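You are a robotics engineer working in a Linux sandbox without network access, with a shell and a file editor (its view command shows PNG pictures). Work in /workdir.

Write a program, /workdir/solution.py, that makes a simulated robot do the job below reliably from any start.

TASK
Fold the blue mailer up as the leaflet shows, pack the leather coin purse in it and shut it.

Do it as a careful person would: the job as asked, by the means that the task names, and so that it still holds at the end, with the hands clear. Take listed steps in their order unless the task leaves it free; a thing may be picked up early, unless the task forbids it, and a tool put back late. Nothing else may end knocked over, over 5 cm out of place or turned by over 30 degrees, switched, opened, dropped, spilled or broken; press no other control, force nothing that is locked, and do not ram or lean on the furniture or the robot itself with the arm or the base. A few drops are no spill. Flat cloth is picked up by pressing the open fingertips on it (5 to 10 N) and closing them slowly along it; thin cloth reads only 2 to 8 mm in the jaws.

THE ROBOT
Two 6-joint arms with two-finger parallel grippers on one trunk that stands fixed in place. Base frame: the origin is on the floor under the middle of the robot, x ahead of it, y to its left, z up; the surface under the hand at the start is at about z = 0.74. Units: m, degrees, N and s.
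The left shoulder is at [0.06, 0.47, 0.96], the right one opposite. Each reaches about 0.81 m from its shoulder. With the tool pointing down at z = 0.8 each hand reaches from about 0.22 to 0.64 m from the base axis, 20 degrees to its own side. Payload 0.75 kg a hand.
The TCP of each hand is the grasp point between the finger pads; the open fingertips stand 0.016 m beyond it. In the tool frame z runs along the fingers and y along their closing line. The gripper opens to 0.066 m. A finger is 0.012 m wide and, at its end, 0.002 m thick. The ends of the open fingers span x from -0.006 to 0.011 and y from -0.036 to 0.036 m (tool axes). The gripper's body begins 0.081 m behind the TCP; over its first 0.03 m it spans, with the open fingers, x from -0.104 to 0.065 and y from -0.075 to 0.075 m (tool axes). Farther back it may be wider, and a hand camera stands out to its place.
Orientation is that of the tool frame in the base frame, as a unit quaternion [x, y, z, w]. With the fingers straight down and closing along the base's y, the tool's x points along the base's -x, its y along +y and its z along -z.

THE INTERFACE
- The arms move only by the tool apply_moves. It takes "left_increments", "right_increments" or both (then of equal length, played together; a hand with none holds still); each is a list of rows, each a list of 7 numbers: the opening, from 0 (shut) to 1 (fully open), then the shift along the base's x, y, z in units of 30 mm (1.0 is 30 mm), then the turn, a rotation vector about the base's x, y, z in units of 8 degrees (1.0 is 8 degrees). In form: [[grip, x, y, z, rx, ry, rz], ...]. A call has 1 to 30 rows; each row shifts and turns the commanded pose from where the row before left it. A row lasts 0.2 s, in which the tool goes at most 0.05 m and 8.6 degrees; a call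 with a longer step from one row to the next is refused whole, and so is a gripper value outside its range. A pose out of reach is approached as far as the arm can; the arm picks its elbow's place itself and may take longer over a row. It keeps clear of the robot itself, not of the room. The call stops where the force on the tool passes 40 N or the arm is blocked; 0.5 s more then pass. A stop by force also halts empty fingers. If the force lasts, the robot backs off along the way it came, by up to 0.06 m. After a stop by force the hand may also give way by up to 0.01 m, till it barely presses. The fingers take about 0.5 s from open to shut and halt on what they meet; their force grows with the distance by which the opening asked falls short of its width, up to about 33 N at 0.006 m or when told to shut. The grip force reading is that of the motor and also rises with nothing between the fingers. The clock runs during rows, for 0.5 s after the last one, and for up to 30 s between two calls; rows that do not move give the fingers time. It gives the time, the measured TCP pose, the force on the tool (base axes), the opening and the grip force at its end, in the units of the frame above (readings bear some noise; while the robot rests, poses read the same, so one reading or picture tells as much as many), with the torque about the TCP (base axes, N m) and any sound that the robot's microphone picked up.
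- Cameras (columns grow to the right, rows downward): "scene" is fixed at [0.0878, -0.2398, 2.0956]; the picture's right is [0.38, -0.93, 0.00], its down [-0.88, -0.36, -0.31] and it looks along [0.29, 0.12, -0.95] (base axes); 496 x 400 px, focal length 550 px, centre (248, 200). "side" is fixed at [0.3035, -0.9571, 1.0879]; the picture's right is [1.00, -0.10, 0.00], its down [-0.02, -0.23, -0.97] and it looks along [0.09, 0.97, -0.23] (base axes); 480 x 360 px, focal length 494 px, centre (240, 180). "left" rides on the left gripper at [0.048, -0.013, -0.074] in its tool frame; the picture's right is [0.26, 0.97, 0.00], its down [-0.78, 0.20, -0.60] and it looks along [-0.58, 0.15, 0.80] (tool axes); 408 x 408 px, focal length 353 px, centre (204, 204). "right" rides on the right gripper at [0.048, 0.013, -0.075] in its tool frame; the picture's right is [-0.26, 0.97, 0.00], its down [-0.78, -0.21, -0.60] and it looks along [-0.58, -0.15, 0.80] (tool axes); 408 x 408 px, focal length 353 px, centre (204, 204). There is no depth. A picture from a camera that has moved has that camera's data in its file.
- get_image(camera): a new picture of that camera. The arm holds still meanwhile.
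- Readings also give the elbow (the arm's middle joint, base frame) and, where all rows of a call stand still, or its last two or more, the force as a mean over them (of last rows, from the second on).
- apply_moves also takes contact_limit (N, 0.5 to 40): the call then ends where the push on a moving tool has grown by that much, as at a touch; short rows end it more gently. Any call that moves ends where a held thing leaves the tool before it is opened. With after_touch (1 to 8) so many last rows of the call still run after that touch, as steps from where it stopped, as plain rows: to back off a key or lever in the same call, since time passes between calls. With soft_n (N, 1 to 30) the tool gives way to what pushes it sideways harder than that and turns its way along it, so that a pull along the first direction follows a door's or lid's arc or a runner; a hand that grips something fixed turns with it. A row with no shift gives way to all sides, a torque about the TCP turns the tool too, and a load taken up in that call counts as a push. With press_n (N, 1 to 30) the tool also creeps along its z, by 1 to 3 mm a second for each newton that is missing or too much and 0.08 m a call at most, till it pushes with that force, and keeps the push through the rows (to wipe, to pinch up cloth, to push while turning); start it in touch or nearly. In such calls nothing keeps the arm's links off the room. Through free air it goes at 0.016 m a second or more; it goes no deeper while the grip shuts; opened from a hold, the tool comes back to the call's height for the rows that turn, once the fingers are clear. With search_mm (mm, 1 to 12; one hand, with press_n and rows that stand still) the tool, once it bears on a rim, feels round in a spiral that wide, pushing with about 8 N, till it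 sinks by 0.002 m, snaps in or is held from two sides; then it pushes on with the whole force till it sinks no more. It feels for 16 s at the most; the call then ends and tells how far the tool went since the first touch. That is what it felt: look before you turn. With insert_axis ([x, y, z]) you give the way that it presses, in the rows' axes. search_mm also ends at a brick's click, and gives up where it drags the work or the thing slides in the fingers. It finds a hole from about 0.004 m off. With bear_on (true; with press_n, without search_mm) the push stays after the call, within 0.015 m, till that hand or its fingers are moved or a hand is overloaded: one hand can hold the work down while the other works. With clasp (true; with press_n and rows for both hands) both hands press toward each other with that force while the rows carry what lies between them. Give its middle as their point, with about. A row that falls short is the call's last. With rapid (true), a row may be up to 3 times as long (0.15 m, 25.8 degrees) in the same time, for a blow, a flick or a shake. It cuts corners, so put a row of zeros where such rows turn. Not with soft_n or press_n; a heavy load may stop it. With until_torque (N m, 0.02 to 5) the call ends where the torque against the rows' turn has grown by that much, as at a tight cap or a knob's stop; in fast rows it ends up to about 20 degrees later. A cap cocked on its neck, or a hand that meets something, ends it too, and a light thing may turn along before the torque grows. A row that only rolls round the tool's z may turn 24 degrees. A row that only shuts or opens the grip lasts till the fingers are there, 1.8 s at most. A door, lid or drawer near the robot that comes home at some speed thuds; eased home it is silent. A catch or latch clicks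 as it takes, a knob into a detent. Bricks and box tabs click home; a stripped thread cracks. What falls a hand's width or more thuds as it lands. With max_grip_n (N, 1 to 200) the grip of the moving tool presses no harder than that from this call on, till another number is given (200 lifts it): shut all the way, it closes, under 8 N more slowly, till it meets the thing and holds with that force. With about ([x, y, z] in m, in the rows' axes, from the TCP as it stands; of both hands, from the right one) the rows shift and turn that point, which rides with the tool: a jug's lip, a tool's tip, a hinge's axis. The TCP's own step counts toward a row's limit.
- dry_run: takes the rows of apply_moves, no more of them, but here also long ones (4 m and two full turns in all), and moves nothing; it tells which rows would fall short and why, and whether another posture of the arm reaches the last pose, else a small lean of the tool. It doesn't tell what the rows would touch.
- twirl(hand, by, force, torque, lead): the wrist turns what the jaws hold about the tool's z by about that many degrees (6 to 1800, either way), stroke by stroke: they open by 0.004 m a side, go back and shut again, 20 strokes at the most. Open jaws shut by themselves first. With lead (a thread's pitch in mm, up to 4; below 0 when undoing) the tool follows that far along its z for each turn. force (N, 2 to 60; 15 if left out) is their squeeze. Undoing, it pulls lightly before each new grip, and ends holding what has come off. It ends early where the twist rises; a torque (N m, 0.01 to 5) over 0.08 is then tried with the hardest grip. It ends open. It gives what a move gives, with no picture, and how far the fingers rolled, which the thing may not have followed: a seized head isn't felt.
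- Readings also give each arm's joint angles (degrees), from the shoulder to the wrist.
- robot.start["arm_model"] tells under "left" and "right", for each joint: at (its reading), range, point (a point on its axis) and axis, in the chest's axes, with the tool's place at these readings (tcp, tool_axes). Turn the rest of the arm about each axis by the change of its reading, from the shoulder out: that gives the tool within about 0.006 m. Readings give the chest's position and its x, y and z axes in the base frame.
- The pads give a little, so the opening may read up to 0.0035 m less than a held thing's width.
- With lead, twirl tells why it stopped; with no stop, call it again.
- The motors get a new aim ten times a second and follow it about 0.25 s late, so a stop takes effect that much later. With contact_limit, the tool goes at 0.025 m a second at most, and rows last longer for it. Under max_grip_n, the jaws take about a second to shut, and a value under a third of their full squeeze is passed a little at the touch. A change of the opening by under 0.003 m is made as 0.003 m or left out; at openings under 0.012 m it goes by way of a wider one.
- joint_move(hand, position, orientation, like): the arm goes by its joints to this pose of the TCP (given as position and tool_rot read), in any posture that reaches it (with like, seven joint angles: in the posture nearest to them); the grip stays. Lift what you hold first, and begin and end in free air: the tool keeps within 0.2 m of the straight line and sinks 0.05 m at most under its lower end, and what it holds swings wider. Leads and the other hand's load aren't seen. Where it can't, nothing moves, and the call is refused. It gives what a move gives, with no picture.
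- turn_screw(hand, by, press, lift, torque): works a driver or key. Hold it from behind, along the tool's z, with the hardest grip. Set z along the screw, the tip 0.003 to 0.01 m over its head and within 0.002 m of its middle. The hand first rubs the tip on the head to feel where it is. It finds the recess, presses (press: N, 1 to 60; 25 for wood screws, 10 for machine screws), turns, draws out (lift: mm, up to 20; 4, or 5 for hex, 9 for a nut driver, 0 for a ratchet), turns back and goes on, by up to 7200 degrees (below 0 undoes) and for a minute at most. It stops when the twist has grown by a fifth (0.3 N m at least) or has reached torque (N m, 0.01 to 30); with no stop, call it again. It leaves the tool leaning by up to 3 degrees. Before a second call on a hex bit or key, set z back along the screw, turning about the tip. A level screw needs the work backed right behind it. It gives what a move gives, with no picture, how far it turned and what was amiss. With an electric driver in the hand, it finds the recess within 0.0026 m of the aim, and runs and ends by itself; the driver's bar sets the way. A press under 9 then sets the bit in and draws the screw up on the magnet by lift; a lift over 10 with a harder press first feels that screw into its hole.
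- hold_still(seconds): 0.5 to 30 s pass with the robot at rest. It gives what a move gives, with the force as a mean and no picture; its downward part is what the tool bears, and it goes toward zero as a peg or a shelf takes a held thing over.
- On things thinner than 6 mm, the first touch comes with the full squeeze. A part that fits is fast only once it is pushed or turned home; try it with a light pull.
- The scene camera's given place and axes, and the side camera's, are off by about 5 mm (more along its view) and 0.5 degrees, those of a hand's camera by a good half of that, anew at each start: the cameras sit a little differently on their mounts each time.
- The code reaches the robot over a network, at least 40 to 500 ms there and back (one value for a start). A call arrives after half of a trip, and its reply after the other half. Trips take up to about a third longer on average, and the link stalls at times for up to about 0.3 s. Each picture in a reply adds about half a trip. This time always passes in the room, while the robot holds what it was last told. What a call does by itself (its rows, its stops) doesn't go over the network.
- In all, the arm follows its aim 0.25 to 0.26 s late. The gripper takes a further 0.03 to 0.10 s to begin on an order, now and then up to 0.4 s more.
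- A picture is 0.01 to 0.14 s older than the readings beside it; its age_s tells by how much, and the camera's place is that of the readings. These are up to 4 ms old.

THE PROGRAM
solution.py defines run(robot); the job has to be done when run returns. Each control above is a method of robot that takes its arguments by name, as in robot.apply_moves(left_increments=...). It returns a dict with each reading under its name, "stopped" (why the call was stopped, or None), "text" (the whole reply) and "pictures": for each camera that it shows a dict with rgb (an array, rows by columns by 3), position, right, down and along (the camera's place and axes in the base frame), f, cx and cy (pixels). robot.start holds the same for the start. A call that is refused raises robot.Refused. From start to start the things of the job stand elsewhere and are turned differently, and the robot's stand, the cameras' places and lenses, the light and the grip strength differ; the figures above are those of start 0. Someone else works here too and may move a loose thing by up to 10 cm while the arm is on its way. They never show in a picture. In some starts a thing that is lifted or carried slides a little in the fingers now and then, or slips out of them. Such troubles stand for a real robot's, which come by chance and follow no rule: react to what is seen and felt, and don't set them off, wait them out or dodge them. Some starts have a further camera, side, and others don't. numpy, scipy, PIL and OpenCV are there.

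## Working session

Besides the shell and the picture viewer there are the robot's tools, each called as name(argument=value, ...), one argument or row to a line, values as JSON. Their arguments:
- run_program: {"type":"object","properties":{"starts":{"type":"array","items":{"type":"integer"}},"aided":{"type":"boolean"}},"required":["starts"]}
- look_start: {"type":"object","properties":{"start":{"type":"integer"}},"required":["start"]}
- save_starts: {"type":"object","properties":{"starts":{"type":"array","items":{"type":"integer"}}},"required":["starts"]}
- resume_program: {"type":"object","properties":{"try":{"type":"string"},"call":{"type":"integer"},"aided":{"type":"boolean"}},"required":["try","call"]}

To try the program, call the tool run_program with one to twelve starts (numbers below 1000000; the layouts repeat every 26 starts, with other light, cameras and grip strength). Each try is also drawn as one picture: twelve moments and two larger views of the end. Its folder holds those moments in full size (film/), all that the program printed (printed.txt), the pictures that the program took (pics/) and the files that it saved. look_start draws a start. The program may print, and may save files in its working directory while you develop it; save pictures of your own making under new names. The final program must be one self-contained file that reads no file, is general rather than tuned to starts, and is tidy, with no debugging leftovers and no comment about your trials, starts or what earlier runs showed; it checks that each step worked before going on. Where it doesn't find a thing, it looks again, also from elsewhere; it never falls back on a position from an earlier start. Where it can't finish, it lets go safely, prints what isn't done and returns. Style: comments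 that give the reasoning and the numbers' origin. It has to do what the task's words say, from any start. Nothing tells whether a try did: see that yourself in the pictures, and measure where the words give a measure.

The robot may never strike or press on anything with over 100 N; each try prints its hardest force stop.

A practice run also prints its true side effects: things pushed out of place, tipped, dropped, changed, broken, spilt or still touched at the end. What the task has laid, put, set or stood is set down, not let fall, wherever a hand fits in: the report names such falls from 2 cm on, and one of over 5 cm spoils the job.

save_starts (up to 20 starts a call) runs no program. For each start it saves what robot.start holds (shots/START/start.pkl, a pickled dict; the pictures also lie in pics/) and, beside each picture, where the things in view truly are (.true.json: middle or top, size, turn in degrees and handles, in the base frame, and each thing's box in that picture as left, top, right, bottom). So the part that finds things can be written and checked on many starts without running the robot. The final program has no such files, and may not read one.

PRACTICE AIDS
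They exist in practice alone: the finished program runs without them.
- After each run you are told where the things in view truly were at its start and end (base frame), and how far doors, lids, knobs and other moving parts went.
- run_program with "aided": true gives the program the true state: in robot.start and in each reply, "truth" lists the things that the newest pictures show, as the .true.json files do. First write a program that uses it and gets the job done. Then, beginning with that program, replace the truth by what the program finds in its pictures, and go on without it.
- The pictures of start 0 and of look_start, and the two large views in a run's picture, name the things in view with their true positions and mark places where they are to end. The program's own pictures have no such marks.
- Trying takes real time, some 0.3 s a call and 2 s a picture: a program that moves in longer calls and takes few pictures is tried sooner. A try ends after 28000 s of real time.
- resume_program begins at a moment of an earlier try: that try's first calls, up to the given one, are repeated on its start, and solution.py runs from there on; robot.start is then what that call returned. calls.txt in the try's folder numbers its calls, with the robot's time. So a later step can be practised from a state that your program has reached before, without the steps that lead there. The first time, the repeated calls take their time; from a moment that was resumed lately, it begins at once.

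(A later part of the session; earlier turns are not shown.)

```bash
        part of the table that the right hand reaches."""
        hints = [self.spot_purse("scene", (460, -130), 330), self.purse]
        if hints[0] is not None and self.at_box(hints[0]):
            # From the side, the box's walls would hide it.
            self.purse = hints[0]
            return self.purse
        sweep = [(450, -150), (450, -330), (330, -250), (450, 30)]
        for x, y in [hint[:2] for hint in hints if hint is not None] + sweep:
            self.settle({"right": self.overlook("right", x, y)})
            found = self.spot_purse("right", (x, y), 170)
            if found is not None:
                self.purse = found
                return found
        raise Failed("the purse was not found")

    def back_off(self):
        """After a mishap: let go and draw the hands back the way their fingers point."""
        self.holder = None
        for hand, arm in self.arm.items():
            arm.forget_command()
            p, R = arm.goal()
            if p[2] > TABLE + 120 and clearance(self.obstacles(hand), p, R, arm.gap) > 23:
                continue
            # The jaws open only a little, since they may be inside the box.
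            gap = min(OPEN, max(arm.gap, arm.width + 12))
            for stops in ([(p + 2 * UP, R, gap)] * 3, [(p - 70 * R[:, 2] + 5 * UP,)]):
                try:
                    self.rig.move(step=10, **{hand: stops})
                except (Failed, self.rig.robot.Refused):
                    arm.forget_command()
E
cat > src/e_steps.py <<'E'


# ---------------------------------------------------------------- the job
ATTEMPTS = 6                         # for each step
PARK = np.array([500.0, -340.0])     # where the purse waits: clear of the work, well within the right arm's reach
PURSE_GRIP = 41.0                    # told this, the jaws read 45 on the soft, 50 mm purse; empty ones get there


def rest_angle(most):
    """Card springs back. A crease is elastic up to 13 degrees; held farther for some seconds, it keeps
    about 0.62 of the rest. So a wall has to go to some 145 degrees to stay nearly upright."""
    return 0.62 * (most - 13)


class Job(Bench):
    """The steps. Places are given on the blank's outlines (see make_panels). A hand's lean is what keeps
    its wide body off the card and the other hand while its wrist stays bent."""

    def __init__(self, robot):
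        super().__init__(robot)
        self.places = ()                               # where the mailer has to lie for the steps
        self.clicked = dict.fromkeys(HANDS, False)     # whether the tab of that side was heard to lock

    # -------- holding and moving the mailer
    def held_by(self, hand):
        """Taking hold shifts the mailer by a few mm; if it is much more, the hand has missed."""
        self.holder = hand
        self.note("hold", hand)
        if self.look() > 14:
            raise Failed("the mailer moved as it was taken hold of")

    def hold(self, hand, u, v, lean, roll=0):
        """Pin the card to the table with the shut fingertips; 24 N keep it from slipping under the 4 to 6 N
        of a fold. Near the robot's plate the hand leans away from it."""
        for towards in (0, -10, -20, -30):
            R = self.tilt(hand, lean, towards, roll)
            if hand_cloud(self.at(hand, u, v, 1), R, 0)[:, 0].min() > PLATE[0]:
                break
        self.go(**{hand: (self.at(hand, u, v, 20), R, 0)})
        self.rig.move(step=4, **{hand: [(self.at(hand, u, v, 1),)]})
        self.arm[hand].push = -24 * UP
        self.rig.move(**{hand: [self.arm[hand].goal()]})
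        self.held_by(hand)

    def pinch(self, hand, p, R, gap, depth):
        """Slide the open fingers over a flap, along their own length, and shut them on its 2 mm."""
        self.go(**{hand: (p - depth * R[:, 2], R, gap)})
        self.rig.move(wait=1, **{hand: [(p, R, gap)]})
        self.rig.move(wait=4, **{hand: [(p, R, 0)]})
        if not 0.6 < self.arm[hand].width < 4:
            raise Failed(f"the {hand} fingers did not shut on the card")

    def unpinch(self, hand, gap=36, depth=55):
        """The push ends before the jaws open, or the soft arm would lunge."""
        p, R = self.arm[hand].goal()
        self.rig.move(wait=3, **{hand: [(p, R, 0, np.zeros(3)), (p, R, gap)]})
        self.rig.move(**{hand: [(p - depth * R[:, 2],)]})
        if hand == self.holder:
            self.holder = None

    def hold_front(self, hand, force=12):
        """Hold the box by its front wall, between the notch and the ear, and press it to the table."""
        p, R = self.at(hand, 31, -51.2, 29), self.tilt(hand, 46)
        self.pinch(hand, p, R, 36, 55)
        self.rig.move(**{hand: [(p, R, 0, -force * UP)]})
        self.held_by(hand)

    def hold_back(self, hand):
        """Hold the box by the foot of its lid, and draw the back wall upright, which takes about 3 N."""
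        s, slope = SIDE[hand], self.m.fold["back"] + self.m.fold["lid"]

        def foot(back):
            folds = {"back": back, "lid": slope - back}
            frame = self.m.frame("lid", folds)[0]
            return self.m.at(s * 56, 113, 0, "lid", folds), axes(frame @ (-s * sind(42), -cosd(42), 0), s * frame[:, 0])

        self.pinch(hand, *foot(self.m.fold["back"]), 36, 85)
        forward = -self.m.frame()[0][:, 1]
        self.rig.move(step=2, **{hand: [(*foot(self.m.fold["back"] + 2), 0, forward - 16 * UP),
                                        (*foot(89), 0, 2.5 * forward - 16 * UP)]})
        self.m.fold.update(back=89, lid=slope - 89)
        self.loose |= {"back", "lid"}
        self.held_by(hand)

    def bring(self, x, y):
        """Square the mailer up to the robot at a place where both arms can work on it."""
        for _ in range(4):
            if np.hypot(self.m.x - x, self.m.y - y) < 20 and abs(self.m.yaw + 90) < 6:
                return
            start = np.array([self.m.x, self.m.y, self.m.yaw])
            way = [Mailer(*pose) for pose in np.linspace(start, (x, y, -90), 6)]
            if all(self.m.fold[h + " outer"] < 12 for h in HANDS):
                self.slide(way)
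            else:
                self.tow(way)
            self.m.x, self.m.y, self.m.yaw = x, y, -90
            self.look()
        raise Failed("the mailer would not be moved")

    def slide(self, way):
        """Drag the blank with a fingertip of each hand on it, as far apart as both can reach. The pads
        grip the card better than the table does."""
        spots = [(155, -15), (150, 30), (110, 10), (60, 0)]
        if self.m.fold["back"] < 3:
            spots += [(100, 160), (50, 130)]
        raised = self.m.cloud()
        raised = raised[raised[:, 2] > TABLE + 30]
        paths = {}
        for hand, arm in self.arm.items():
            for (u, v), lean in product(spots, ((8, 0), (22, 0), (36, 0), (36, 20))):
                path = [(m.at(SIDE[hand] * u, v, 0), leaning(m.yaw, hand, *lean, 90)) for m in way]
                if clearance(raised, path[0][0] + 12 * UP, path[0][1], 0) > 10 and all(
                        arm.reaches(p, R, 15) and clearance(self.leaflet, p + 30 * UP, R, 0) > 20 for p, R in path):
                    paths[hand] = path
                    break
            else:
                raise Failed(f"the {hand} hand does not reach the blank")
        self.go(**{h: (path[0][0] + 60 * UP, path[0][1], 0) for h, path in paths.items()})
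        self.rig.move(**{h: [(path[0][0] + 11 * UP,)] for h, path in paths.items()})
        self.rig.move(step=3, **{h: path[:1] for h, path in paths.items()})
        for hand, path in paths.items():
            # Along the way goes the table's friction, 0.4 of the push down.
            self.arm[hand].push = -11 * UP + 4.5 * unit(path[-1][0] - path[0][0])
        self.rig.move(step=10, **paths)
        for hand in HANDS:
            self.note("slid", hand)
            self.arm[hand].push = np.zeros(3)
        self.rig.move(**{h: [arm.goal(), (arm.goal()[0] + 60 * UP,)] for h, arm in self.arm.items()})

    def tow(self, way):
        """With its side flaps up, the box is drawn along by its front wall."""
        hand = "left" if self.m.y > 0 else "right"
        self.hold_front(hand, 0)
        stops = [(m.at(SIDE[hand] * 31, -51.2, 28), leaning(m.yaw, hand, 46)) for m in way[1:]]
        self.rig.move(step=10, **{hand: stops})
        self.unpinch(hand)

    # -------- the purse
    def draw_purse(self):
        """Draw a purse that lies too far for an upright hand nearer, with a fingertip on its top."""
        arm, top = self.arm["right"], np.array([*self.purse[:2], TABLE + 22])
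        back = unit((arm.points[0] - top) * (1, 1, 0))

        def leant(lean):
            return axes(-sind(lean) * back - cosd(lean) * UP, back)

        lean = next((a for a in range(15, 61, 5) if arm.reaches(top + 40 * UP, leant(a), 10)), None)
        if lean is None or self.at_box(top):
            raise Failed("the purse is out of reach")
        self.go(right=(top + 40 * UP, leant(lean), 0))
        self.rig.move(step=5, right=[(top,), (top, None, 0, -6 * UP)])
        self.rig.move(step=8, right=[(top + 75 * back, leant(lean - 12), 0, 3 * back - 6 * UP)])
        self.note("drawn", "right")
        self.rise("right", (0, 0, 0), (0, 0, 40))

    def take_purse(self):
        """Grip the purse across its width, with the fingertips 10 mm off the table. Returns where they are."""
        rig, arm = self.rig, self.arm["right"]
        self.find_purse()
        for _ in range(ATTEMPTS):
            x, y, yaw = self.purse
            p, yaw = np.array([x, y, TABLE + 10]), yaw % 180 - 180
            R, gap = axes(-UP, (cosd(yaw), sind(yaw), 0)), 60 if self.at_box(p) else OPEN
            if not arm.reaches(p + 50 * UP, R):
                self.draw_purse()
                self.find_purse()
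                continue
            self.go(right=(p + 50 * UP, R, gap))
            # A last look from right above: the purse may have been moved meanwhile, and the jaws have
            # only 8 mm to spare on each side of it.
            seen = self.spot_purse("right", p, 30)
            if seen is None or np.linalg.norm(seen[:2] - p[:2]) > 15 or abs(sind(seen[2] - yaw)) > 0.15:
                if self.at_box(p):
                    self.look()
                self.find_purse()
                continue
            p += R[:, 1] * ((seen[:2] - p[:2]) @ R[:2, 1])
            rig.move(step=10, right=[(p + 35 * UP,), (p,)])
            rig.move(wait=5, right=[(p, R, PURSE_GRIP)])
            self.note("purse", "right")
            if self.has_purse():
                return p
            rig.move(wait=2, right=[(p, R, gap)])
            rig.move(right=[(p + 60 * UP,)])
            self.find_purse()
        raise Failed("the purse could not be gripped")

    def has_purse(self):
        return PURSE_GRIP + 2 < self.arm["right"].width < 56

    def carry(self, stops, step=20):
        try:
            self.rig.move(step=step, carrying=True, right=stops)
        except Failed:
            if self.has_purse():
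                # Lower it onto whatever is below, so that it does not fall when the hand lets go.
                self.rig.move(step=5, touch=10, right=[((*self.arm["right"].pose()[0][:2], TABLE + 10),)])
            raise
        if not self.has_purse():
            raise Failed("the purse slipped")

    def park_purse(self):
        """The blank needs the middle of the table. The purse travels 7 mm up, so that a slip is no fall."""
        p = self.take_purse()
        down, R = np.array([*PARK, p[2]]), axes(-UP, (0, -1, 0))
        self.carry([(p + 7 * UP,), (down + 7 * UP, R), (down,)])
        self.rig.move(wait=2, right=[(down, R, OPEN)])
        self.rig.move(right=[(down + 60 * UP,)])
        self.purse = np.array([*PARK, -90])

    def pack(self):
        rig, p = self.rig, self.take_purse()
        # The purse has some 20 mm of room all round in the box.
        if self.update([self.view("scene"), self.view("left")]) > 15:
            raise Failed("the mailer was moved")
        # The hand leans 3 degrees away from the lid and keeps 15 mm forward till it is down between the walls.
        R = turn(np.radians(3) * self.m.frame()[0][:, 0]) @ self.tilt("right", 0)

        def stop(u, v, z, gap=PURSE_GRIP):
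            return self.at("right", u, v, z), R, gap

        if self.at_box(p):
            self.carry([(p + 63 * UP,), stop(0, -15, 73)])
        else:
            # The purse is lifted only beside the box, and only to 14 mm over its walls.
            self.carry([(p + 8 * UP,), stop(185, -15, 18)])
            self.carry([stop(165, -15, 73), stop(0, -15, 73)])
        self.note("over", "right")
        self.carry([stop(0, -8, 60), stop(0, 2, 35), stop(0, 2, 13)], 8)
        self.note("in", "right")
        # It rests on the floor now. Opened wider than 55 mm, the fingers' backs would meet the walls.
        rig.move(wait=3, right=[stop(0, 2, 13, 55)])
        rig.move(step=8, right=[stop(0, 2, 35, 55), stop(0, -12, 70, 55), stop(60, -20, 100, 55)])
        self.note("out", "right")
        self.purse = np.array([self.m.x, self.m.y, self.m.yaw])

    def packed(self):
        """Whether the purse lies on the box's floor, clear of where the wings come down, 75 mm to each side."""
        for camera in ("scene", "right"):
            seen = self.spot_purse(camera, (self.m.x, self.m.y), 110)
            if seen is not None:
                self.purse = seen
                corners = PURSE @ turn(UP * np.radians(seen[2] - self.m.yaw)).T
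                return (np.abs(corners[:, :2] + self.in_box(seen)) < (73, 53)).all()
        return False

    # -------- front and back walls
    def scoop(self, inward, lean_to, lean, roll, gap):
        """A hand whose outer pad faces inward, tipped up by roll, and where that pad's lowest corner is.
        With the jaws shut, the back of a fingertip stands in for the pad."""
        along = np.cross(inward, UP)
        R = turn(np.radians(roll) * along)
        along = along * np.sign(along @ self.m.frame()[0] @ (*lean_to, 0))
        R = R @ axes(-sind(lean) * along - cosd(lean) * UP, along)
        return R, 5 * R[:, 0] + (-gap / 2 if gap else 2) * R[:, 1] * np.sign(R[:, 1] @ inward)

    def swung(self, hinge, angle, bends):
        """The folds with this crease at an angle. bends: softer creases farther out, which give way
        first, and by how much at the most."""
        turned = angle - self.m.fold[hinge]
        return {hinge: angle, **{name: self.m.fold[name] + np.clip(turned, 0, most) for name, most in bends.items()}}

    def peel(self, hand, hinge, panel, edge, inward, lean_to, lean, top, bends, release=True):
        """Raise a flap that lies low, by friction: a pad is pressed against its edge with 5 N and takes it up.
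        Once the flap is steep it rests against the pad by itself, and the push eases off."""
        rig, arm, m = self.rig, self.arm[hand], self.m
        rest, flat_inward = m.fold[hinge], unit((*inward, 0))
        inward = m.frame()[0] @ flat_inward
        R, corner = self.scoop(inward, lean_to, lean, 5, OPEN)
        height = m.at(*edge, -1, panel)[2] - TABLE
        outside = m.at(*edge, -1, panel) - 5 * inward - corner
        self.loose |= {hinge, panel, *bends}
        self.go(**{hand: (outside + 25 * UP, R, OPEN)})
        rig.move(step=8, **{hand: [(outside + 8 * UP,)]})
        # The edge is only 2 mm high, so the table has to tell how low the fingertip really is.
        rig.move(step=3, **{hand: [(outside - min(height + 3, 12) * UP,)]})
        sink = (arm.pose()[0] - outside)[2] * UP

        def stop(angle, load, off=0.0):
            folds = self.swung(hinge, angle, bends)
            radial = m.frame(panel, folds)[0] @ flat_inward
            return m.at(*edge, -1, panel, folds) + 1.6 * radial - off * inward + sink - corner, R, OPEN, load * radial

        def load(angle):
            return np.interp(angle, (24, 44), (5, 0))

        # The pad clings to the table, and slides up to the edge only as the push down fades.
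        pushes = [6 * inward - (height < 6) * down * UP for down in (8, 8, 6, 4, 2, 0, 0, -1, -1)]
        rig.move(**{hand: [(stop(rest, 0)[0], R, OPEN, push) for push in pushes]})
        self.note("engaged", hand)
        angles = rest + np.r_[0.5, 1, 2, 3:24:1.5, 24:90:3]      # slowest where the hold is weakest
        rig.move(step=8, wait=10 * (top > 40), **{hand: [stop(a, load(a)) for a in (*angles[angles < top], top)]})
        self.note("peeled", hand)
        if release:
            rig.move(**{hand: [stop(0.8 * top, load(top)), stop(0.6 * top, load(top)), stop(0.45 * top, 0, 8)]})
            self.rise(hand, (0, 0, 25))
            m.fold[hinge] = rest_angle(top) - 3      # held only briefly, and the flap's weight bears on it

    def fold(self, hinge, panel, edge, lean, top, overlap, gap, dwell, late_roll, bends=None, load=0):
        """The left hand folds a flap whose edge is already off the table, with a finger that reaches under
        that edge by overlap. The flap is held at top for dwell seconds, while its crease sets, and is then
        led back to where it rests. load: the force that it takes at its edge."""
        rig, m, bends = self.rig, self.m, bends or {}
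        rest = m.fold[hinge]
        inward = -m.frame()[0] @ (*PANELS[hinge][2], 0)
        overlap = min(overlap, m.at(*edge, -1, panel)[2] - TABLE - 1)
        # The back of a shut finger slopes by 0.47, and looks steeper the more the hand leans.
        wedge = 0 if gap else np.degrees(np.arctan(0.47 / cosd(lean)))

        def stop(angle, off=0.0):
            folds = self.swung(hinge, angle, bends)
            normal, slope = m.frame(panel, folds)[0][:, 2], sum(folds.values())
            roll = np.interp(slope, (50, 80), (20, late_roll))
            R, corner = self.scoop(inward, (-1, 0), lean, roll, gap)
            down = max(slope, 90 - roll + wedge)
            tip = m.at(*edge, -1, panel, folds) + overlap * (cosd(down) * inward - sind(down) * UP)
            push = 0 if off else load * np.clip((angle - rest) / 12, 0, 1)
            direction = unit(normal + 0.5 * cosd(min(slope, 90)) * inward)      # tipped by the pad's friction
            return tip + (0.7 - off) * inward - corner, R, gap, push * direction

        first, R = stop(rest, 7)[:2]
        self.loose |= {hinge, panel, *bends}
        self.go(left=(first - (overlap + 20) * R[:, 2], R, gap))
        rig.move(step=5, left=[(first,), stop(rest)])
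        self.note("under", "left")
        rig.move(step=12, left=[stop(a) for a in np.arange(rest + 3, top, 4)] + [stop(top)])
        self.note("folded", "left")
        rig.robot.hold_still(seconds=dwell)
        self.note("folded", "left")
        back = max(rest, rest_angle(top))
        rig.move(left=[stop(a, 1) for a in np.linspace(top - 5, back, 5)] + [stop(back, 5)])
        p, R = self.arm["left"].goal()
        rig.move(left=[(p - (overlap + 25) * R[:, 2],)])
        m.fold[hinge] = back

    def lift_lid(self):
        """Get the far end of the blank off the table, by the far edge of the left wing. That is taken near
        its root and pushed square to it, since the wing itself is too soft to carry the lid."""
        self.hold("right", -40, -6, 42)
        edge = (-88, 188.9)
        # The first lift only leaves room under the edge for a safer hold in the second.
        tops = (62,) if self.m.at(*edge, -1, "left wing")[2] > TABLE + 7 else (24, 62)
        for top in tops:
            self.peel("left", "back", "left wing", edge, (0.315, -0.949), (-1, 0), 30, top, {"lid": 13})
        self.rise("right", (0, 0, 30))

    def back_wall(self):
        """The lid is the lever. Past about 145 degrees the roots of the ears wedge against the side flaps."""
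        self.hold("right", 119, -8, 46)
        self.fold("back", "left wing", (-72, 191.5), lean=40, top=146, overlap=26, gap=0, dwell=20, late_roll=20,
                  bends={"lid": 12})
        self.rise("right", (0, 0, 20))

    def crease_front(self):
        """The low front wall takes 4 N at its edge, too much to peel. So it is pinned, and the rest of the
        box is tipped up by the lid: after that the wall's edge stays off the table."""
        rig = self.rig
        self.hold("right", 18, -76, 42, -90)
        self.loose |= {"front", "back", "lid"}

        def on_lid(lid):
            frame = self.m.frame("lid", {"lid": lid})[0]
            return self.m.at(-66, 158, 0, "lid", {"lid": lid}), axes(frame @ (sind(65), -cosd(65), 0), frame[:, 0])

        lid = self.m.fold["lid"]
        self.pinch("left", *on_lid(lid), 40, 70)
        self.note("pinched", "left")
        if lid > 4:
            # A lid that hangs over the box would be in the way of the next folds: it is bent back past
            # its elastic range, so that it rests straight.
            rig.move(wait=8, left=[on_lid(-0.7 * lid - 14)])
            self.note("straight", "left")
            rig.move(left=[on_lid(0)])
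            self.m.fold["lid"] = 0
        p, R = on_lid(self.m.fold["lid"])
        pivot, axis = self.m.at(0, -51.2, 0), self.m.frame()[0][:, 0]

        def stop(angle):
            tip = turn(np.radians(angle) * axis)
            return pivot + tip @ (p - pivot), tip @ R

        rig.move(step=10, wait=10, left=[stop(a) for a in np.linspace(4, 40, 10)])
        self.note("tipped", "left")
        # The pin comes off where the crease is at rest, or laying the box down would undo it.
        rig.move(step=10, left=[stop(a) for a in np.linspace(35, 18, 4)])
        self.rise("right", (0, 0, 25), (60, 0, 20))
        rig.move(step=10, left=[stop(a) for a in np.linspace(15, 0, 4)])
        self.unpinch("left", 40, 70)
        self.m.fold["front"] = rest_angle(40)

    def lift_front(self):
        """While the wall is low, the floor has to be pinned close to its crease, or it lifts instead."""
        self.hold("right", 20, -11, 42, -90)
        self.fold("front", "front", (-38, -98.6), lean=15, top=76, overlap=9, gap=40, dwell=3, late_roll=12, load=4)
        self.rise("right", (0, 0, 20))

    def front_wall(self):
        """The wall now swings over the floor, so the pin moves out onto the side flap."""
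        self.hold("right", 115, 5, 44)
        self.fold("front", "front", (-30, -98.6), lean=15, top=140, overlap=9, gap=0, dwell=20, late_roll=15, load=4)
        self.rise("right", (0, 0, 20))

    # -------- ears and side walls
    @staticmethod
    def sweeping_gap(angle, radius):
        """The jaws' gap while a pad sweeps a flap round at this radius. From square on, the other pad
        closes in on the panel that carries the flap: 8 mm off at first, in touch by 135 degrees."""
        return 44 if angle < 88 else max(12, 2.2 + radius * sind(angle) + np.interp(angle, (112, 135), (8, 0)))

    def ear(self, hand, wall):
        """One finger sweeps the ear round, low down, so that the wall hardly leans. From square on the
        other finger backs the wall up and the jaws squeeze the ear towards it, to 150 degrees."""
        m, rig, s, panel = self.m, self.rig, SIDE[hand], f"{hand} {wall} ear"
        behind = 1 if wall == "back" else -1
        B = m.frame()[0]

        def stop(angle, off=0.0):
            radius, z, lean = (np.interp(angle, (70, 150), ends) for ends in ((27, 20), (10, 24), (50, 62)))
            # Even so the wall leans in by some 5 degrees.
            folds = {panel: angle, wall: np.interp(angle, (60, 95), (m.fold[wall], min(90, m.fold[wall] + 5)))}
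            pad = m.at(s * (84.2 + radius), behind * (50.2 + z), -1 - off, panel, folds)
            pad += 3 * s * sind(min(angle, 90)) * B[:, 0]      # the ear meets the pad's edge, not its middle
            gap = self.sweeping_gap(angle, radius)
            return pad + behind * gap / 2 * B[:, 1], self.tilt(hand, lean), gap

        rest = m.fold[panel]
        first, R, gap = stop(rest, 18 * cosd(min(rest, 60)))
        self.loose |= {panel, wall}
        self.go(**{hand: (first - 25 * R[:, 2], R, gap)})
        rig.move(step=8, **{hand: [(first,)] + [stop(a) for a in np.arange(rest, 86, 10)]})
        self.note("swept", hand)
        rig.move(step=8, wait=1, **{hand: [stop(a) for a in (90, 90, 105, 120, 135, 150)]})
        self.note("squeezed", hand)
        rig.robot.hold_still(seconds=10)
        self.note("squeezed", hand)
        rig.move(**{hand: [stop(a) for a in (135, 120, 105, 90, 87)] + [stop(85, 12)]})
        p, R = self.arm[hand].goal()
        rig.move(**{hand: [(p - 30 * R[:, 2],)]})
        m.fold[panel] = 90

    def ears(self, hand):
        self.hold_front(OTHER[hand])
        for wall in ("front", "back"):
            if self.m.fold[f"{hand} {wall} ear"] < 76:
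                self.ear(hand, wall)
                self.look()
        self.unpinch(OTHER[hand])

    def finger(self, hand, which, u, z, lean, gap):
        """The pose that has the outer (1) or inner (-1) fingertip at (u, z), with the jaws across the side
        wall. It is 18 mm forward of the middle and not quite square, to keep the hand off the lid."""
        half = which * gap / 2
        tip = self.at(hand, u - half * cosd(lean), -18, z + half * sind(lean))
        return tip, self.tilt(hand, lean, 0, -78), gap, np.zeros(3)

    def raise_side(self, hand):
        """Peel a side flap off the table and push it upright against the ears. The finger's places follow
        the flap's end, which curls inward since the top's two creases are softer than the wall's."""
        rig, s, tip = self.rig, SIDE[hand], partial(self.finger, hand, 1, lean=20, gap=50)
        outer, top, inner = (f"{hand} {name}" for name in ("outer", "top", "inner"))
        edge = (s * 185.5, -18)
        self.hold_front(OTHER[hand])
        self.loose |= {outer, top, inner}
        if self.m.at(*edge, -1, inner)[2] < TABLE + 25:
            # As with the lid, the first lift makes room for the second.
            for angle, release in ((22, True), (16, False)):
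                self.peel(hand, outer, inner, edge, (-s, 0), (0, 1), 0, angle, {top: 22, inner: 22}, release)
        else:
            self.go(**{hand: tip(200, 40)})
            rig.move(step=8, **{hand: [tip(195, 8), tip(174, 14), tip(162, 31)]})
        rig.move(step=8, wait=10, **{hand: [tip(145, 46), tip(122, 58), tip(95, 63), tip(72, 62)]})
        self.note("up", hand)
        rig.move(**{hand: [tip(120, 70), tip(160, 115)]})
        self.m.fold.update({outer: rest_angle(90), top: rest_angle(35)})
        self.unpinch(OTHER[hand])

    def roll_side(self, hand):
        """The inner finger rolls the inner wall over the ears while the outer one backs the wall up."""
        rig, tip = self.rig, partial(self.finger, hand, -1)

        def straddle(u, z, outer_z):
            """The inner fingertip at (u, z), the outer one on the outer wall, which stands at u = 87."""
            return tip(u, z, np.degrees(np.arctan2(z - outer_z, 87 - u)), np.hypot(z - outer_z, 87 - u))

        self.loose |= {f"{hand} {name}" for name in ("outer", "top", "inner")}
        if self.m.fold[hand + " inner"] < 30:
            way = [tip(152, 100, 18, 56), tip(152, 64, 18, 56), tip(100, 66, 24, 50)]
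        else:
            # A wall that has sprung open again is curled and low, so the outer finger has to come in lower.
            way = [tip(84, 88, 27, OPEN), tip(69, 58, 27, OPEN), tip(54, 61, 28, 62)]
        self.go(**{hand: way[0]})
        rig.move(step=10, **{hand: [*way[1:], straddle(48, 61, 39)]})
        self.note("over", hand)
        # An arc of some 35 mm about the wall's top. The pauses between its parts let the soft arm catch up.
        for part in ([(47, 50, 35)], [(49, 40, 30), (54, 30, 25)], [(61, 24, 23)]):
            rig.move(step=5, **{hand: [straddle(*p) for p in part]})
            self.note("down", hand)

    def on_side(self, hand, u, z, gap, down=0):
        """An upright hand with its jaws across the side wall, near the tab."""
        return self.at(hand, u, -14, z), self.tilt(hand, 0, 0, -90), gap, -down * UP

    def draw_tab(self, hand):
        """Pinch the rolled wall low down, which brings the tab over its slot, then let a light grip
        slide down the wall to draw the tab in. The finished wall's middle is at u = 83."""
        rig, stop = self.rig, partial(self.on_side, hand)
        rig.move(step=5, **{hand: [stop(77, 15, 21)]})
        self.note("low", hand)
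        rig.move(wait=3, **{hand: [stop(83, 15, 0)]})
        # The wall is up to 1 mm thicker than it reads in a squeeze, and the jaws press with 5.5 N for each mm
        # that they fall short: this asks for about 10 N. They ignore an order within 0.5 mm of their reading.
        light = self.arm[hand].width - 0.8
        rig.move(wait=7, **{hand: [stop(83, 15, light)]})
        self.note("light", hand)
        rig.move(step=3, wait=2, **{hand: [stop(83, 6, light, 14)]})
        self.note("slid", hand)
        rig.move(wait=2, **{hand: [stop(83, 8, light), stop(83, 8, 22)]})
        rig.move(**{hand: [stop(83, 70, 22)]})
        self.m.fold.update({f"{hand} {name}": 90 for name in ("outer", "top", "inner")})

    def press_side(self, hand, force):
        """Press on the wall's top, which is 49 mm high."""
        stop = partial(self.on_side, hand)
        self.go(**{hand: stop(83, 66, 3)})
        self.rig.move(step=3, wait=3, **{hand: [stop(83, 50, 3), stop(83, 49, 3, force)]})
        self.note("pressed", hand)
        self.rig.move(**{hand: [stop(83, 75, 3)]})

    def side_wall(self, hand):
        """Roll a side wall and press its top till the tab has clicked home. Till one side is locked the back
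        wall leans outward and lifts its ears into the way, so the other hand holds it upright."""
        other, outer, clicks = OTHER[hand], hand + " outer", self.rig.clicks

        def standing():
            """With its tab out of the slot, the wall springs back to about 50 degrees."""
            return self.m.fold[outer] >= 82

        (self.hold_front if self.m.firm else self.hold_back)(other)
        try:
            if not standing():
                self.roll_side(hand)
                self.draw_tab(hand)
                if self.rig.clicks == clicks:
                    self.look()
            for force in (18, 26):      # catches take up to about 25 N
                if standing():
                    self.press_side(hand, force)
                if self.rig.clicks > clicks:
                    break
        finally:
            self.clicked[hand] |= self.rig.clicks > clicks
        self.unpinch(other, depth=55 if self.m.firm else 85)
        self.loose |= {outer} if self.m.firm else {outer, "back", "lid"}
        self.look()
        if self.clicked[hand] and standing():
            self.m.firm |= {hinge for hinge in self.m.fold if hinge.startswith(hand) and "wing" not in hinge}
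            if other + " outer" in self.m.firm:
                self.m.firm |= {"front", "back"}
            self.m.fold.update(dict.fromkeys(self.m.firm, 90.0))

    # -------- the lid
    def bend_by_tuck(self, gap, bent, rest):
        """Take the tuck flap by its end, hold the lid and the flap at the angles bent, and let go at rest."""
        def stop(lid, tuck):
            folds = {"lid": lid, "tuck": tuck}
            frame = self.m.frame("tuck", folds)[0]
            return self.m.at(54, 222, 0, "tuck", folds), axes(frame @ (-cosd(15), -sind(15), 0), frame[:, 1])

        self.hold_front("left")
        start = self.m.fold["lid"], self.m.fold["tuck"]
        self.pinch("right", *stop(*start), gap, 50)
        self.rig.move(step=10, right=[stop(*angles) for angles in np.linspace(start, bent, 19)[1:]])
        self.rig.robot.hold_still(seconds=15)
        self.note("bent", "right")
        self.rig.move(step=10, right=[stop(*angles) for angles in np.linspace(bent, rest, 9)])
        self.unpinch("right", 20)
        self.m.fold["lid"], self.m.fold["tuck"] = rest
        self.unpinch("left")

    def crease_tuck(self):
        """At 130 degrees the lower finger comes up against the lid; the flap then rests at about 70."""
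        try:
            self.bend_by_tuck(36, (0, 130), (0, 70))
        finally:
            self.loose |= {"lid", "tuck"}

    def open_lid(self):
        """The hand's rail reaches 75 mm to each side, so the lid has to lean back for the purse to go in."""
        tuck = self.m.fold["tuck"]
        try:
            self.bend_by_tuck(22, (-62, tuck), (-30, tuck))
        finally:
            self.loose |= {"lid"}

    def wing(self, hand):
        """As with an ear, one finger sweeps the wing round, and the jaws then squeeze it towards the lid.
        It goes to 160 degrees, since it has to rest at over 90 to come down inside the side wall."""
        self.hold_front(OTHER[hand])
        m, rig, s, panel = self.m, self.rig, SIDE[hand], hand + " wing"

        def stop(angle, off=0.0, gap=None):
            radius = np.interp(angle, (70, 115, 160), (30, 27, 42))
            v, lean = (np.interp(angle, (70, 150), ends) for ends in ((142, 156), (62, 72)))
            # The lid is soft: it gives way by up to 15 degrees while the wing is pushed.
            folds = {panel: angle, "lid": m.fold["lid"] + np.interp(angle, (0, 15, 60, 95, 120), (0, 15, 14, 5, 2))}
            frame = m.frame("lid", folds)[0]
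            pad = m.at(s * (77.1 + radius), v, -1, panel, folds) + off * frame[:, 2]
            pad += 3 * s * sind(min(angle, 90)) * frame[:, 0]
            gap = gap or self.sweeping_gap(angle, radius)
            return pad - gap / 2 * frame[:, 2], axes(frame @ (-s * sind(lean), -cosd(lean), 0), s * frame[:, 0]), gap

        rest = m.fold[panel]
        first, R, gap = stop(rest, -18 - 0.8 * np.interp(rest, (0, 15, 60), (0, 15, 0)))
        self.loose |= {panel, "lid"}
        self.go(**{hand: (first - 25 * R[:, 2], R, gap)})
        rig.move(step=8, **{hand: [(first,)] + [stop(a) for a in np.arange(rest, 46, 10)]})
        self.note("half", hand)
        rig.move(step=8, **{hand: [stop(a) for a in np.arange(55, 86, 10)]})
        self.note("swept", hand)
        rig.move(step=8, wait=1, **{hand: [stop(a) for a in (90, 90, 105, 120, 135, 150, 160)]})
        self.note("squeezed", hand)
        rig.robot.hold_still(seconds=12)
        # A pad that draws back over the wing would drag it open like a pawl, so it first lifts clear.
        rig.move(step=5, wait=2, **{hand: [stop(160, off, off + 16 + off / 4) for off in (10, 20, 30, 40)]})
        self.note("lifted", hand)
        p, R = self.arm[hand].goal()
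        rig.move(**{hand: [(p - 75 * R[:, 2],)]})
        m.fold[panel] = 93
        self.unpinch(OTHER[hand])

    def hold_rim(self):
        """Pin the box by the top of its left wall, the one place that the closing lid leaves free."""
        R, rim = self.tilt("left", 29), self.at("left", 88, -28, 49)
        self.go(left=(rim + 19 * UP, R, 0))
        self.rig.move(step=4, left=[(rim,)])
        self.rig.move(left=[(rim, R, 0, -16 * UP)])
        self.held_by("left")

    def shut(self):
        """Push the lid over, bend the tuck flap in between the fingers, lead it behind the front wall, press."""
        for hand in HANDS:
            if self.m.fold["lid"] < 25 and self.m.fold[hand + " wing"] < 82:
                self.wing(hand)
                self.look()
        self.hold_rim()
        self.loose |= {"lid", "tuck"}
        m, rig = self.m, self.rig
        B = m.frame()[0]

        def jaws(rear, roll, gap, push):
            """The hand comes from the right, with its rear fingertip here; that tip's edge is 4 mm lower."""
            tip = turn(np.radians(roll) * B[:, 0])
            return rear + tip @ (4 * UP - gap / 2 * B[:, 1]), tip @ self.tilt("right", 58), gap, B @ push

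        def on_lid(lid, gap, off=0.0, down=0.0):
            """The rear fingertip lies on the lid, 22 mm behind the tuck's crease."""
            slope = max(lid, 0)
            rear = m.at(25, 198.4, -1 - off, "lid", {"lid": lid}) + 22 * B @ (0, sind(slope), -cosd(slope))
            return jaws(rear, 0, gap, (0, 0, -down))

        def on_corner(lid, tuck, reach=21):
            """The front fingertip lies on the tuck flap, the rear one on the lid. The flap takes up to 4 N."""
            folds, roll = {"lid": lid, "tuck": tuck}, np.interp(tuck, (65, 112), (0, 15))
            front = m.at(25, 198.4 + reach, -1, "tuck", folds)
            across, normal = B @ (0, cosd(roll), sind(roll)), m.frame("lid", folds)[0][:, 2]
            gap = (m.at(25, 198.4, -1, "lid", folds) - front) @ normal / (across @ normal)
            return jaws(front + gap * across, roll, gap, (0, roll / 4, -roll / 8))

        rest = min(m.fold["lid"], 55)
        first = on_lid(rest, 62, 8 + max(0, m.fold["lid"] - 55))
        self.go(right=(first[0] - 45 * first[1][:, 2], *first[1:3]))
        rig.move(right=[first])
        rig.move(step=8, right=[on_lid(a, 62) for a in np.arange(rest, max(rest + 1, 52), 4)])
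        self.note("pushed", "right")
        # A wing that stands out comes down on the side wall with the lid at 31 degrees, 25 mm short of here.
        if np.linalg.norm(self.arm["right"].pose()[0] - self.arm["right"].goal()[0]) > 12:
            self.loose |= {"left wing", "right wing"}
            raise Failed("a wing catches on the side wall")
        if rest < 40:
            # A lid that still springs hard would wedge its corner deep into the jaws, so it is first
            # creased: down to 80 degrees, where the flap hangs just clear of the front wall, and back.
            rig.move(step=8, right=[on_lid(a, 62) for a in range(56, 83, 4)])
            rig.robot.hold_still(seconds=6)
            self.note("creased", "right")
            rig.move(step=8, wait=20, right=[on_lid(a, 62) for a in range(76, 51, -4)])
            self.note("back", "right")
        # With the lid at 66 degrees the flap's edge passes the front wall's top; bent to 118, it is well inside.
        rig.move(step=8, wait=2, right=[on_corner(55, a) for a in (65, 65, 80, 95, 108, 118)])
        self.note("cornered", "right")
        rig.move(step=4, right=[on_corner(a, 118) for a in (59, 62, 65, 68)])
        self.note("entering", "right")
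        # The front finger climbs the flap as that sinks behind the wall.
        way = (71, 115, 20), (74, 112, 18), (77, 108, 15), (80, 104, 12)
        rig.move(step=4, right=[on_corner(*stop) for stop in way])
        self.note("entered", "right")
        rig.move(step=5, right=[on_lid(81, 36), on_lid(82, 45), on_lid(85, 50), on_lid(90, 50)])
        self.note("down", "right")
        rig.move(wait=5, right=[on_lid(90, 50, 0, 12)])
        self.note("pressed", "right")
        rig.move(step=5, wait=2, right=[on_lid(90, 50, 30)])
        self.note("off", "right")
        self.m.fold.update(lid=90, tuck=90)
        self.rise("left", (10, 0, 25))

    # -------- the order of the work
    def steps(self):
        """(what it achieves, whether that is so, how to do it, where the mailer has to lie for it).
        Each angle is the least from which the next step works, some 10 degrees under what is aimed at.
        A lid whose flap has missed the box springs back to about 50 degrees."""
        def folded(least, *hinges):
            return lambda: all(self.m.fold[hinge] >= least for hinge in hinges)

        def raised(hand):
            return lambda: self.m.at(SIDE[hand] * 185.5, 0, 0, hand + " inner")[2] > TABLE + 62

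        def locked(hand):
            return lambda: hand + " outer" in self.m.firm

        def lid_slope():
            return self.m.fold["back"] + self.m.fold["lid"]

        near, middle, front, far = self.places
        return [
            ("the purse out of the way", lambda: self.find_purse()[1] < PARK[1] + 40, self.park_purse, None),
            ("the lid off the table", lambda: lid_slope() > 20, self.lift_lid, near),
            ("the back wall up", folded(72, "back"), self.back_wall, middle),
            ("the front wall creased", folded(9, "front"), self.crease_front, front),
            ("the front wall half up", folded(28, "front"), self.lift_front, front),
            ("the front wall up", folded(72, "front"), self.front_wall, front),
            *[(f"the {h} ears in", folded(76, h + " front ear", h + " back ear"), partial(self.ears, h), far)
              for h in HANDS],
            *[(f"the {h} wall up", raised(h), partial(self.raise_side, h), far) for h in HANDS],
            *[(f"the {h} wall rolled and locked", locked(h), partial(self.side_wall, h), far) for h in HANDS],
            ("the tuck flap folded", folded(58, "tuck"), self.crease_tuck, far),
            *[(f"the {h} wing folded", folded(85, h + " wing"), partial(self.wing, h), far) for h in HANDS[::-1]],
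            ("the lid wide open", lambda: lid_slope() < 68, self.open_lid, far),
            ("the purse packed", self.packed, self.pack, far),
            ("the lid shut", folded(85, "lid"), self.shut, far),
        ]

    def prepare(self):
        """Gauge the arms, and choose where on the table the work is to lie."""
        def leaflet(y, width):
            return self.leaflet[np.abs(self.leaflet[:, 1] - y) < width, 0].min(initial=np.inf)

        self.survey()
        # The table is known to reach as near as the blank lay. The flat blank has to be near for the left
        # hand to get behind its wing, with its far edge (v = 240) short of the leaflet; the box has to be
        # farther off, for the hands to work at its front clear of the robot's plate.
        edge = self.m.cloud()[:, 0].min()
        x = max(min(320, leaflet(40, 75) - 253), edge + 35)
        y = 40 + max(0, x - 330)
        front, far = max(410, edge + 85), max(min(400, leaflet(0, 240) - 145), edge + 85)
        self.places = (x, y), (max(x, 285), y), (front, 0), (far, 0)
        self.look()

    def achieve(self, name, done, action, place):
        """Work at a step till a fresh look shows that it is done."""
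        for attempt in range(ATTEMPTS + 1):
            try:
                if attempt:
                    self.look()
                if done():
                    return
                if attempt < ATTEMPTS:
                    if place:
                        self.bring(*place)
                    action()
            except (Failed, self.rig.robot.Refused) as mishap:
                print(f"While getting {name}: {mishap}")
                self.note("MISHAP %s" % mishap)
                self.back_off()
                self.loose |= {"front", "back", "lid"} - self.m.firm
        raise Failed(f"{ATTEMPTS} attempts did not get {name}")
E
sh final.sh; awk 'length>120{print FILENAME": "FNR": "length}' solution.py; wc -l solution.py; cat t5.py dry.py | head -120
```

```text
solution.py: 102: 121
1864 solution.py
exec(open('dry.py').read())
import sys
for n in map(int,sys.argv[1:]):
    j=D(n);j.prepare();out=f'{n} {np.round(j.places).ravel()}'+j.report('aside')
    try:
        for h in ():
            V=j.viewpoints(h,10);out+=f' v{len(V)}'
            for p in V: j.go(**{h:p})
            j.aside()
        out+=j.report('cal');j.look()
        j.park_purse();out+=j.report('park');j.look()
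        j.bring(*j.places[0]);out+=j.report('slide')
        j.lift_lid();out+=j.report('lift');j.look()
        j.bring(*j.places[1]);j.back_wall();out+=j.report('back');j.look();j.bring(*j.places[2]);out+=j.report('slide2')
        j.crease_front();out+=j.report('crease');j.look();j.lift_front();out+=j.report('lf');j.look();j.front_wall();out+=j.report('fw');j.look()
        j.bring(*j.places[3]);out+=j.report('slide3')
        for h in HANDS: j.ears(h);out+=j.report('ears'+h[0]);j.look()
        for h in HANDS: j.raise_side(h);out+=j.report("raise"+h[0]);j.look()
        for h in HANDS: j.side_wall(h);out+=j.report("side"+h[0]);j.look()
        j.m.fold.update(back=90,front=90);j.crease_tuck();out+=j.report('tuck');j.look()
        for h in HANDS: j.wing(h);out+=j.report('wing'+h[0]);j.look()
        j.open_lid();out+=j.report('open');j.look();j.pack();out+=j.report('pack');j.look();j.shut();out+=j.report('shut')
    except Failed as e: out+=' FAILED '+str(e)
    print(out,flush=True)
"""design-time dry run: executes Job steps on a fake rig"""
import pickle
exec(open('vz.py').read());exec(open('src/d_moves.py').read());exec(open('src/e_steps.py').read())
class FakeRobot:
    Refused=ZeroDivisionError
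    def __init__(s,st): s.start=st
    def hold_still(s,**k): pass
class FakeRig(Rig):
    def __init__(s,st): super().__init__(FakeRobot(st));s.log=[]
    def jump(s,h,*a): s.arm[h].exact=True
    def move(s,step=20.,wait=0,touch=None,carrying=0,**stops):
        s.clicks+=1
        paths={h:s.path(h,v,step) for h,v in stops.items()}
        for k in range(max(map(len,paths.values()))):
            for h,p in paths.items():
                a=s.arm[h];t=p[min(k,len(p)-1)];a.row(*t);a.q=a.aim.copy();a.width=48 if t[2] else 2
            s.log.append({h:(*s.arm[h].goal(),s.arm[h].gap,np.degrees(s.arm[h].aim),h in paths) for h in HANDS})
class D(Job):
    def __init__(s,n):
        st=pickle.load(open(f'shots/{n}/start.pkl','rb'));Job.__init__(s,FakeRobot(st));s.rig=FakeRig(st);s.arm=s.rig.arm;T=truth0(n)
        b,p=T['blue mailer'],T['leather coin purse'];s.m=Mailer(*np.array(b['centre'][:2])*1000,b['yaw']);s.purse=np.r_[np.array(p['centre'][:2])*1000,p['yaw']]
        s.leaflet=leaflet_foot(View(st['pictures']['scene'],np.eye(4)))
    def view(s,c): return None
    def update(s,v): return 0
    def survey(s): s.aside()
    def spot_purse(s,*a): return s.purse
    def draw_purse(s): Job.draw_purse(s);s.purse=s.purse+75*np.r_[unit(np.array([60,-470])-s.purse[:2]),0];print('(drawn)',end='')
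    def note(s,*a): pass
    def packed(s): return True
    def report(s,tag):
        L=s.rig.log;s.rig.log=[];txt=''
        if not L: return ''
        leaf=np.vstack([s.leaflet+(0.72*z,0,z) for z in range(0,260,8)])
        hh=min(clearance(hand_cloud(*r['left'][:3]),r['right'][0]+0,*r['right'][1:3]) if 0 else hhc(r) for r in L[::3])
        if hh<15: txt+=f' hh{hh:.0f}'
        for h in HANDS:
            M=[r[h] for r in L if r[h][4]]
            if not M: continue
            Q=np.array([r[3] for r in M]);w=0
            for q in Q[::2]: s.arm[h].forward(np.radians(q),True);w=max(w,np.linalg.norm(s.arm[h].joints[4]-s.arm[h].joints[1]))
            lc=min(part_room(leaf,*r[:3]) for r in M[::2]);pl=min(np.maximum(c[:,0]-PLATE[0],c[:,2]-PLATE[1]).min() for c in (hand_cloud(*r[:3]) for r in M[::3]))
            if Q[:,4].min()<15: txt+=f' {h[0]}q5 {Q[:,4].min():.0f}'
            if abs(Q[:,[3,5]]).max()>170: txt+=f' {h[0]}q46 {abs(Q[:,[3,5]]).max():.0f}'
            if w>583: txt+=f' {h[0]}w{w:.0f}'
            if lc<15: txt+=f' {h[0]}leaf{lc:.0f}'
            if pl<5: txt+=f' {h[0]}plate{pl:.0f}'
        return f' [{tag}:{txt}]' if txt else ''
def part_room(cloud,p,R,gap):
    local=(cloud-p)@R
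    return min((local@f[:,:3].T+f[:,3]).max(1).min() for _,f in hand_parts(round(gap)))
def hhc(r): return part_room(hand_cloud(*r['left'][:3]),*r['right'][:3])
```

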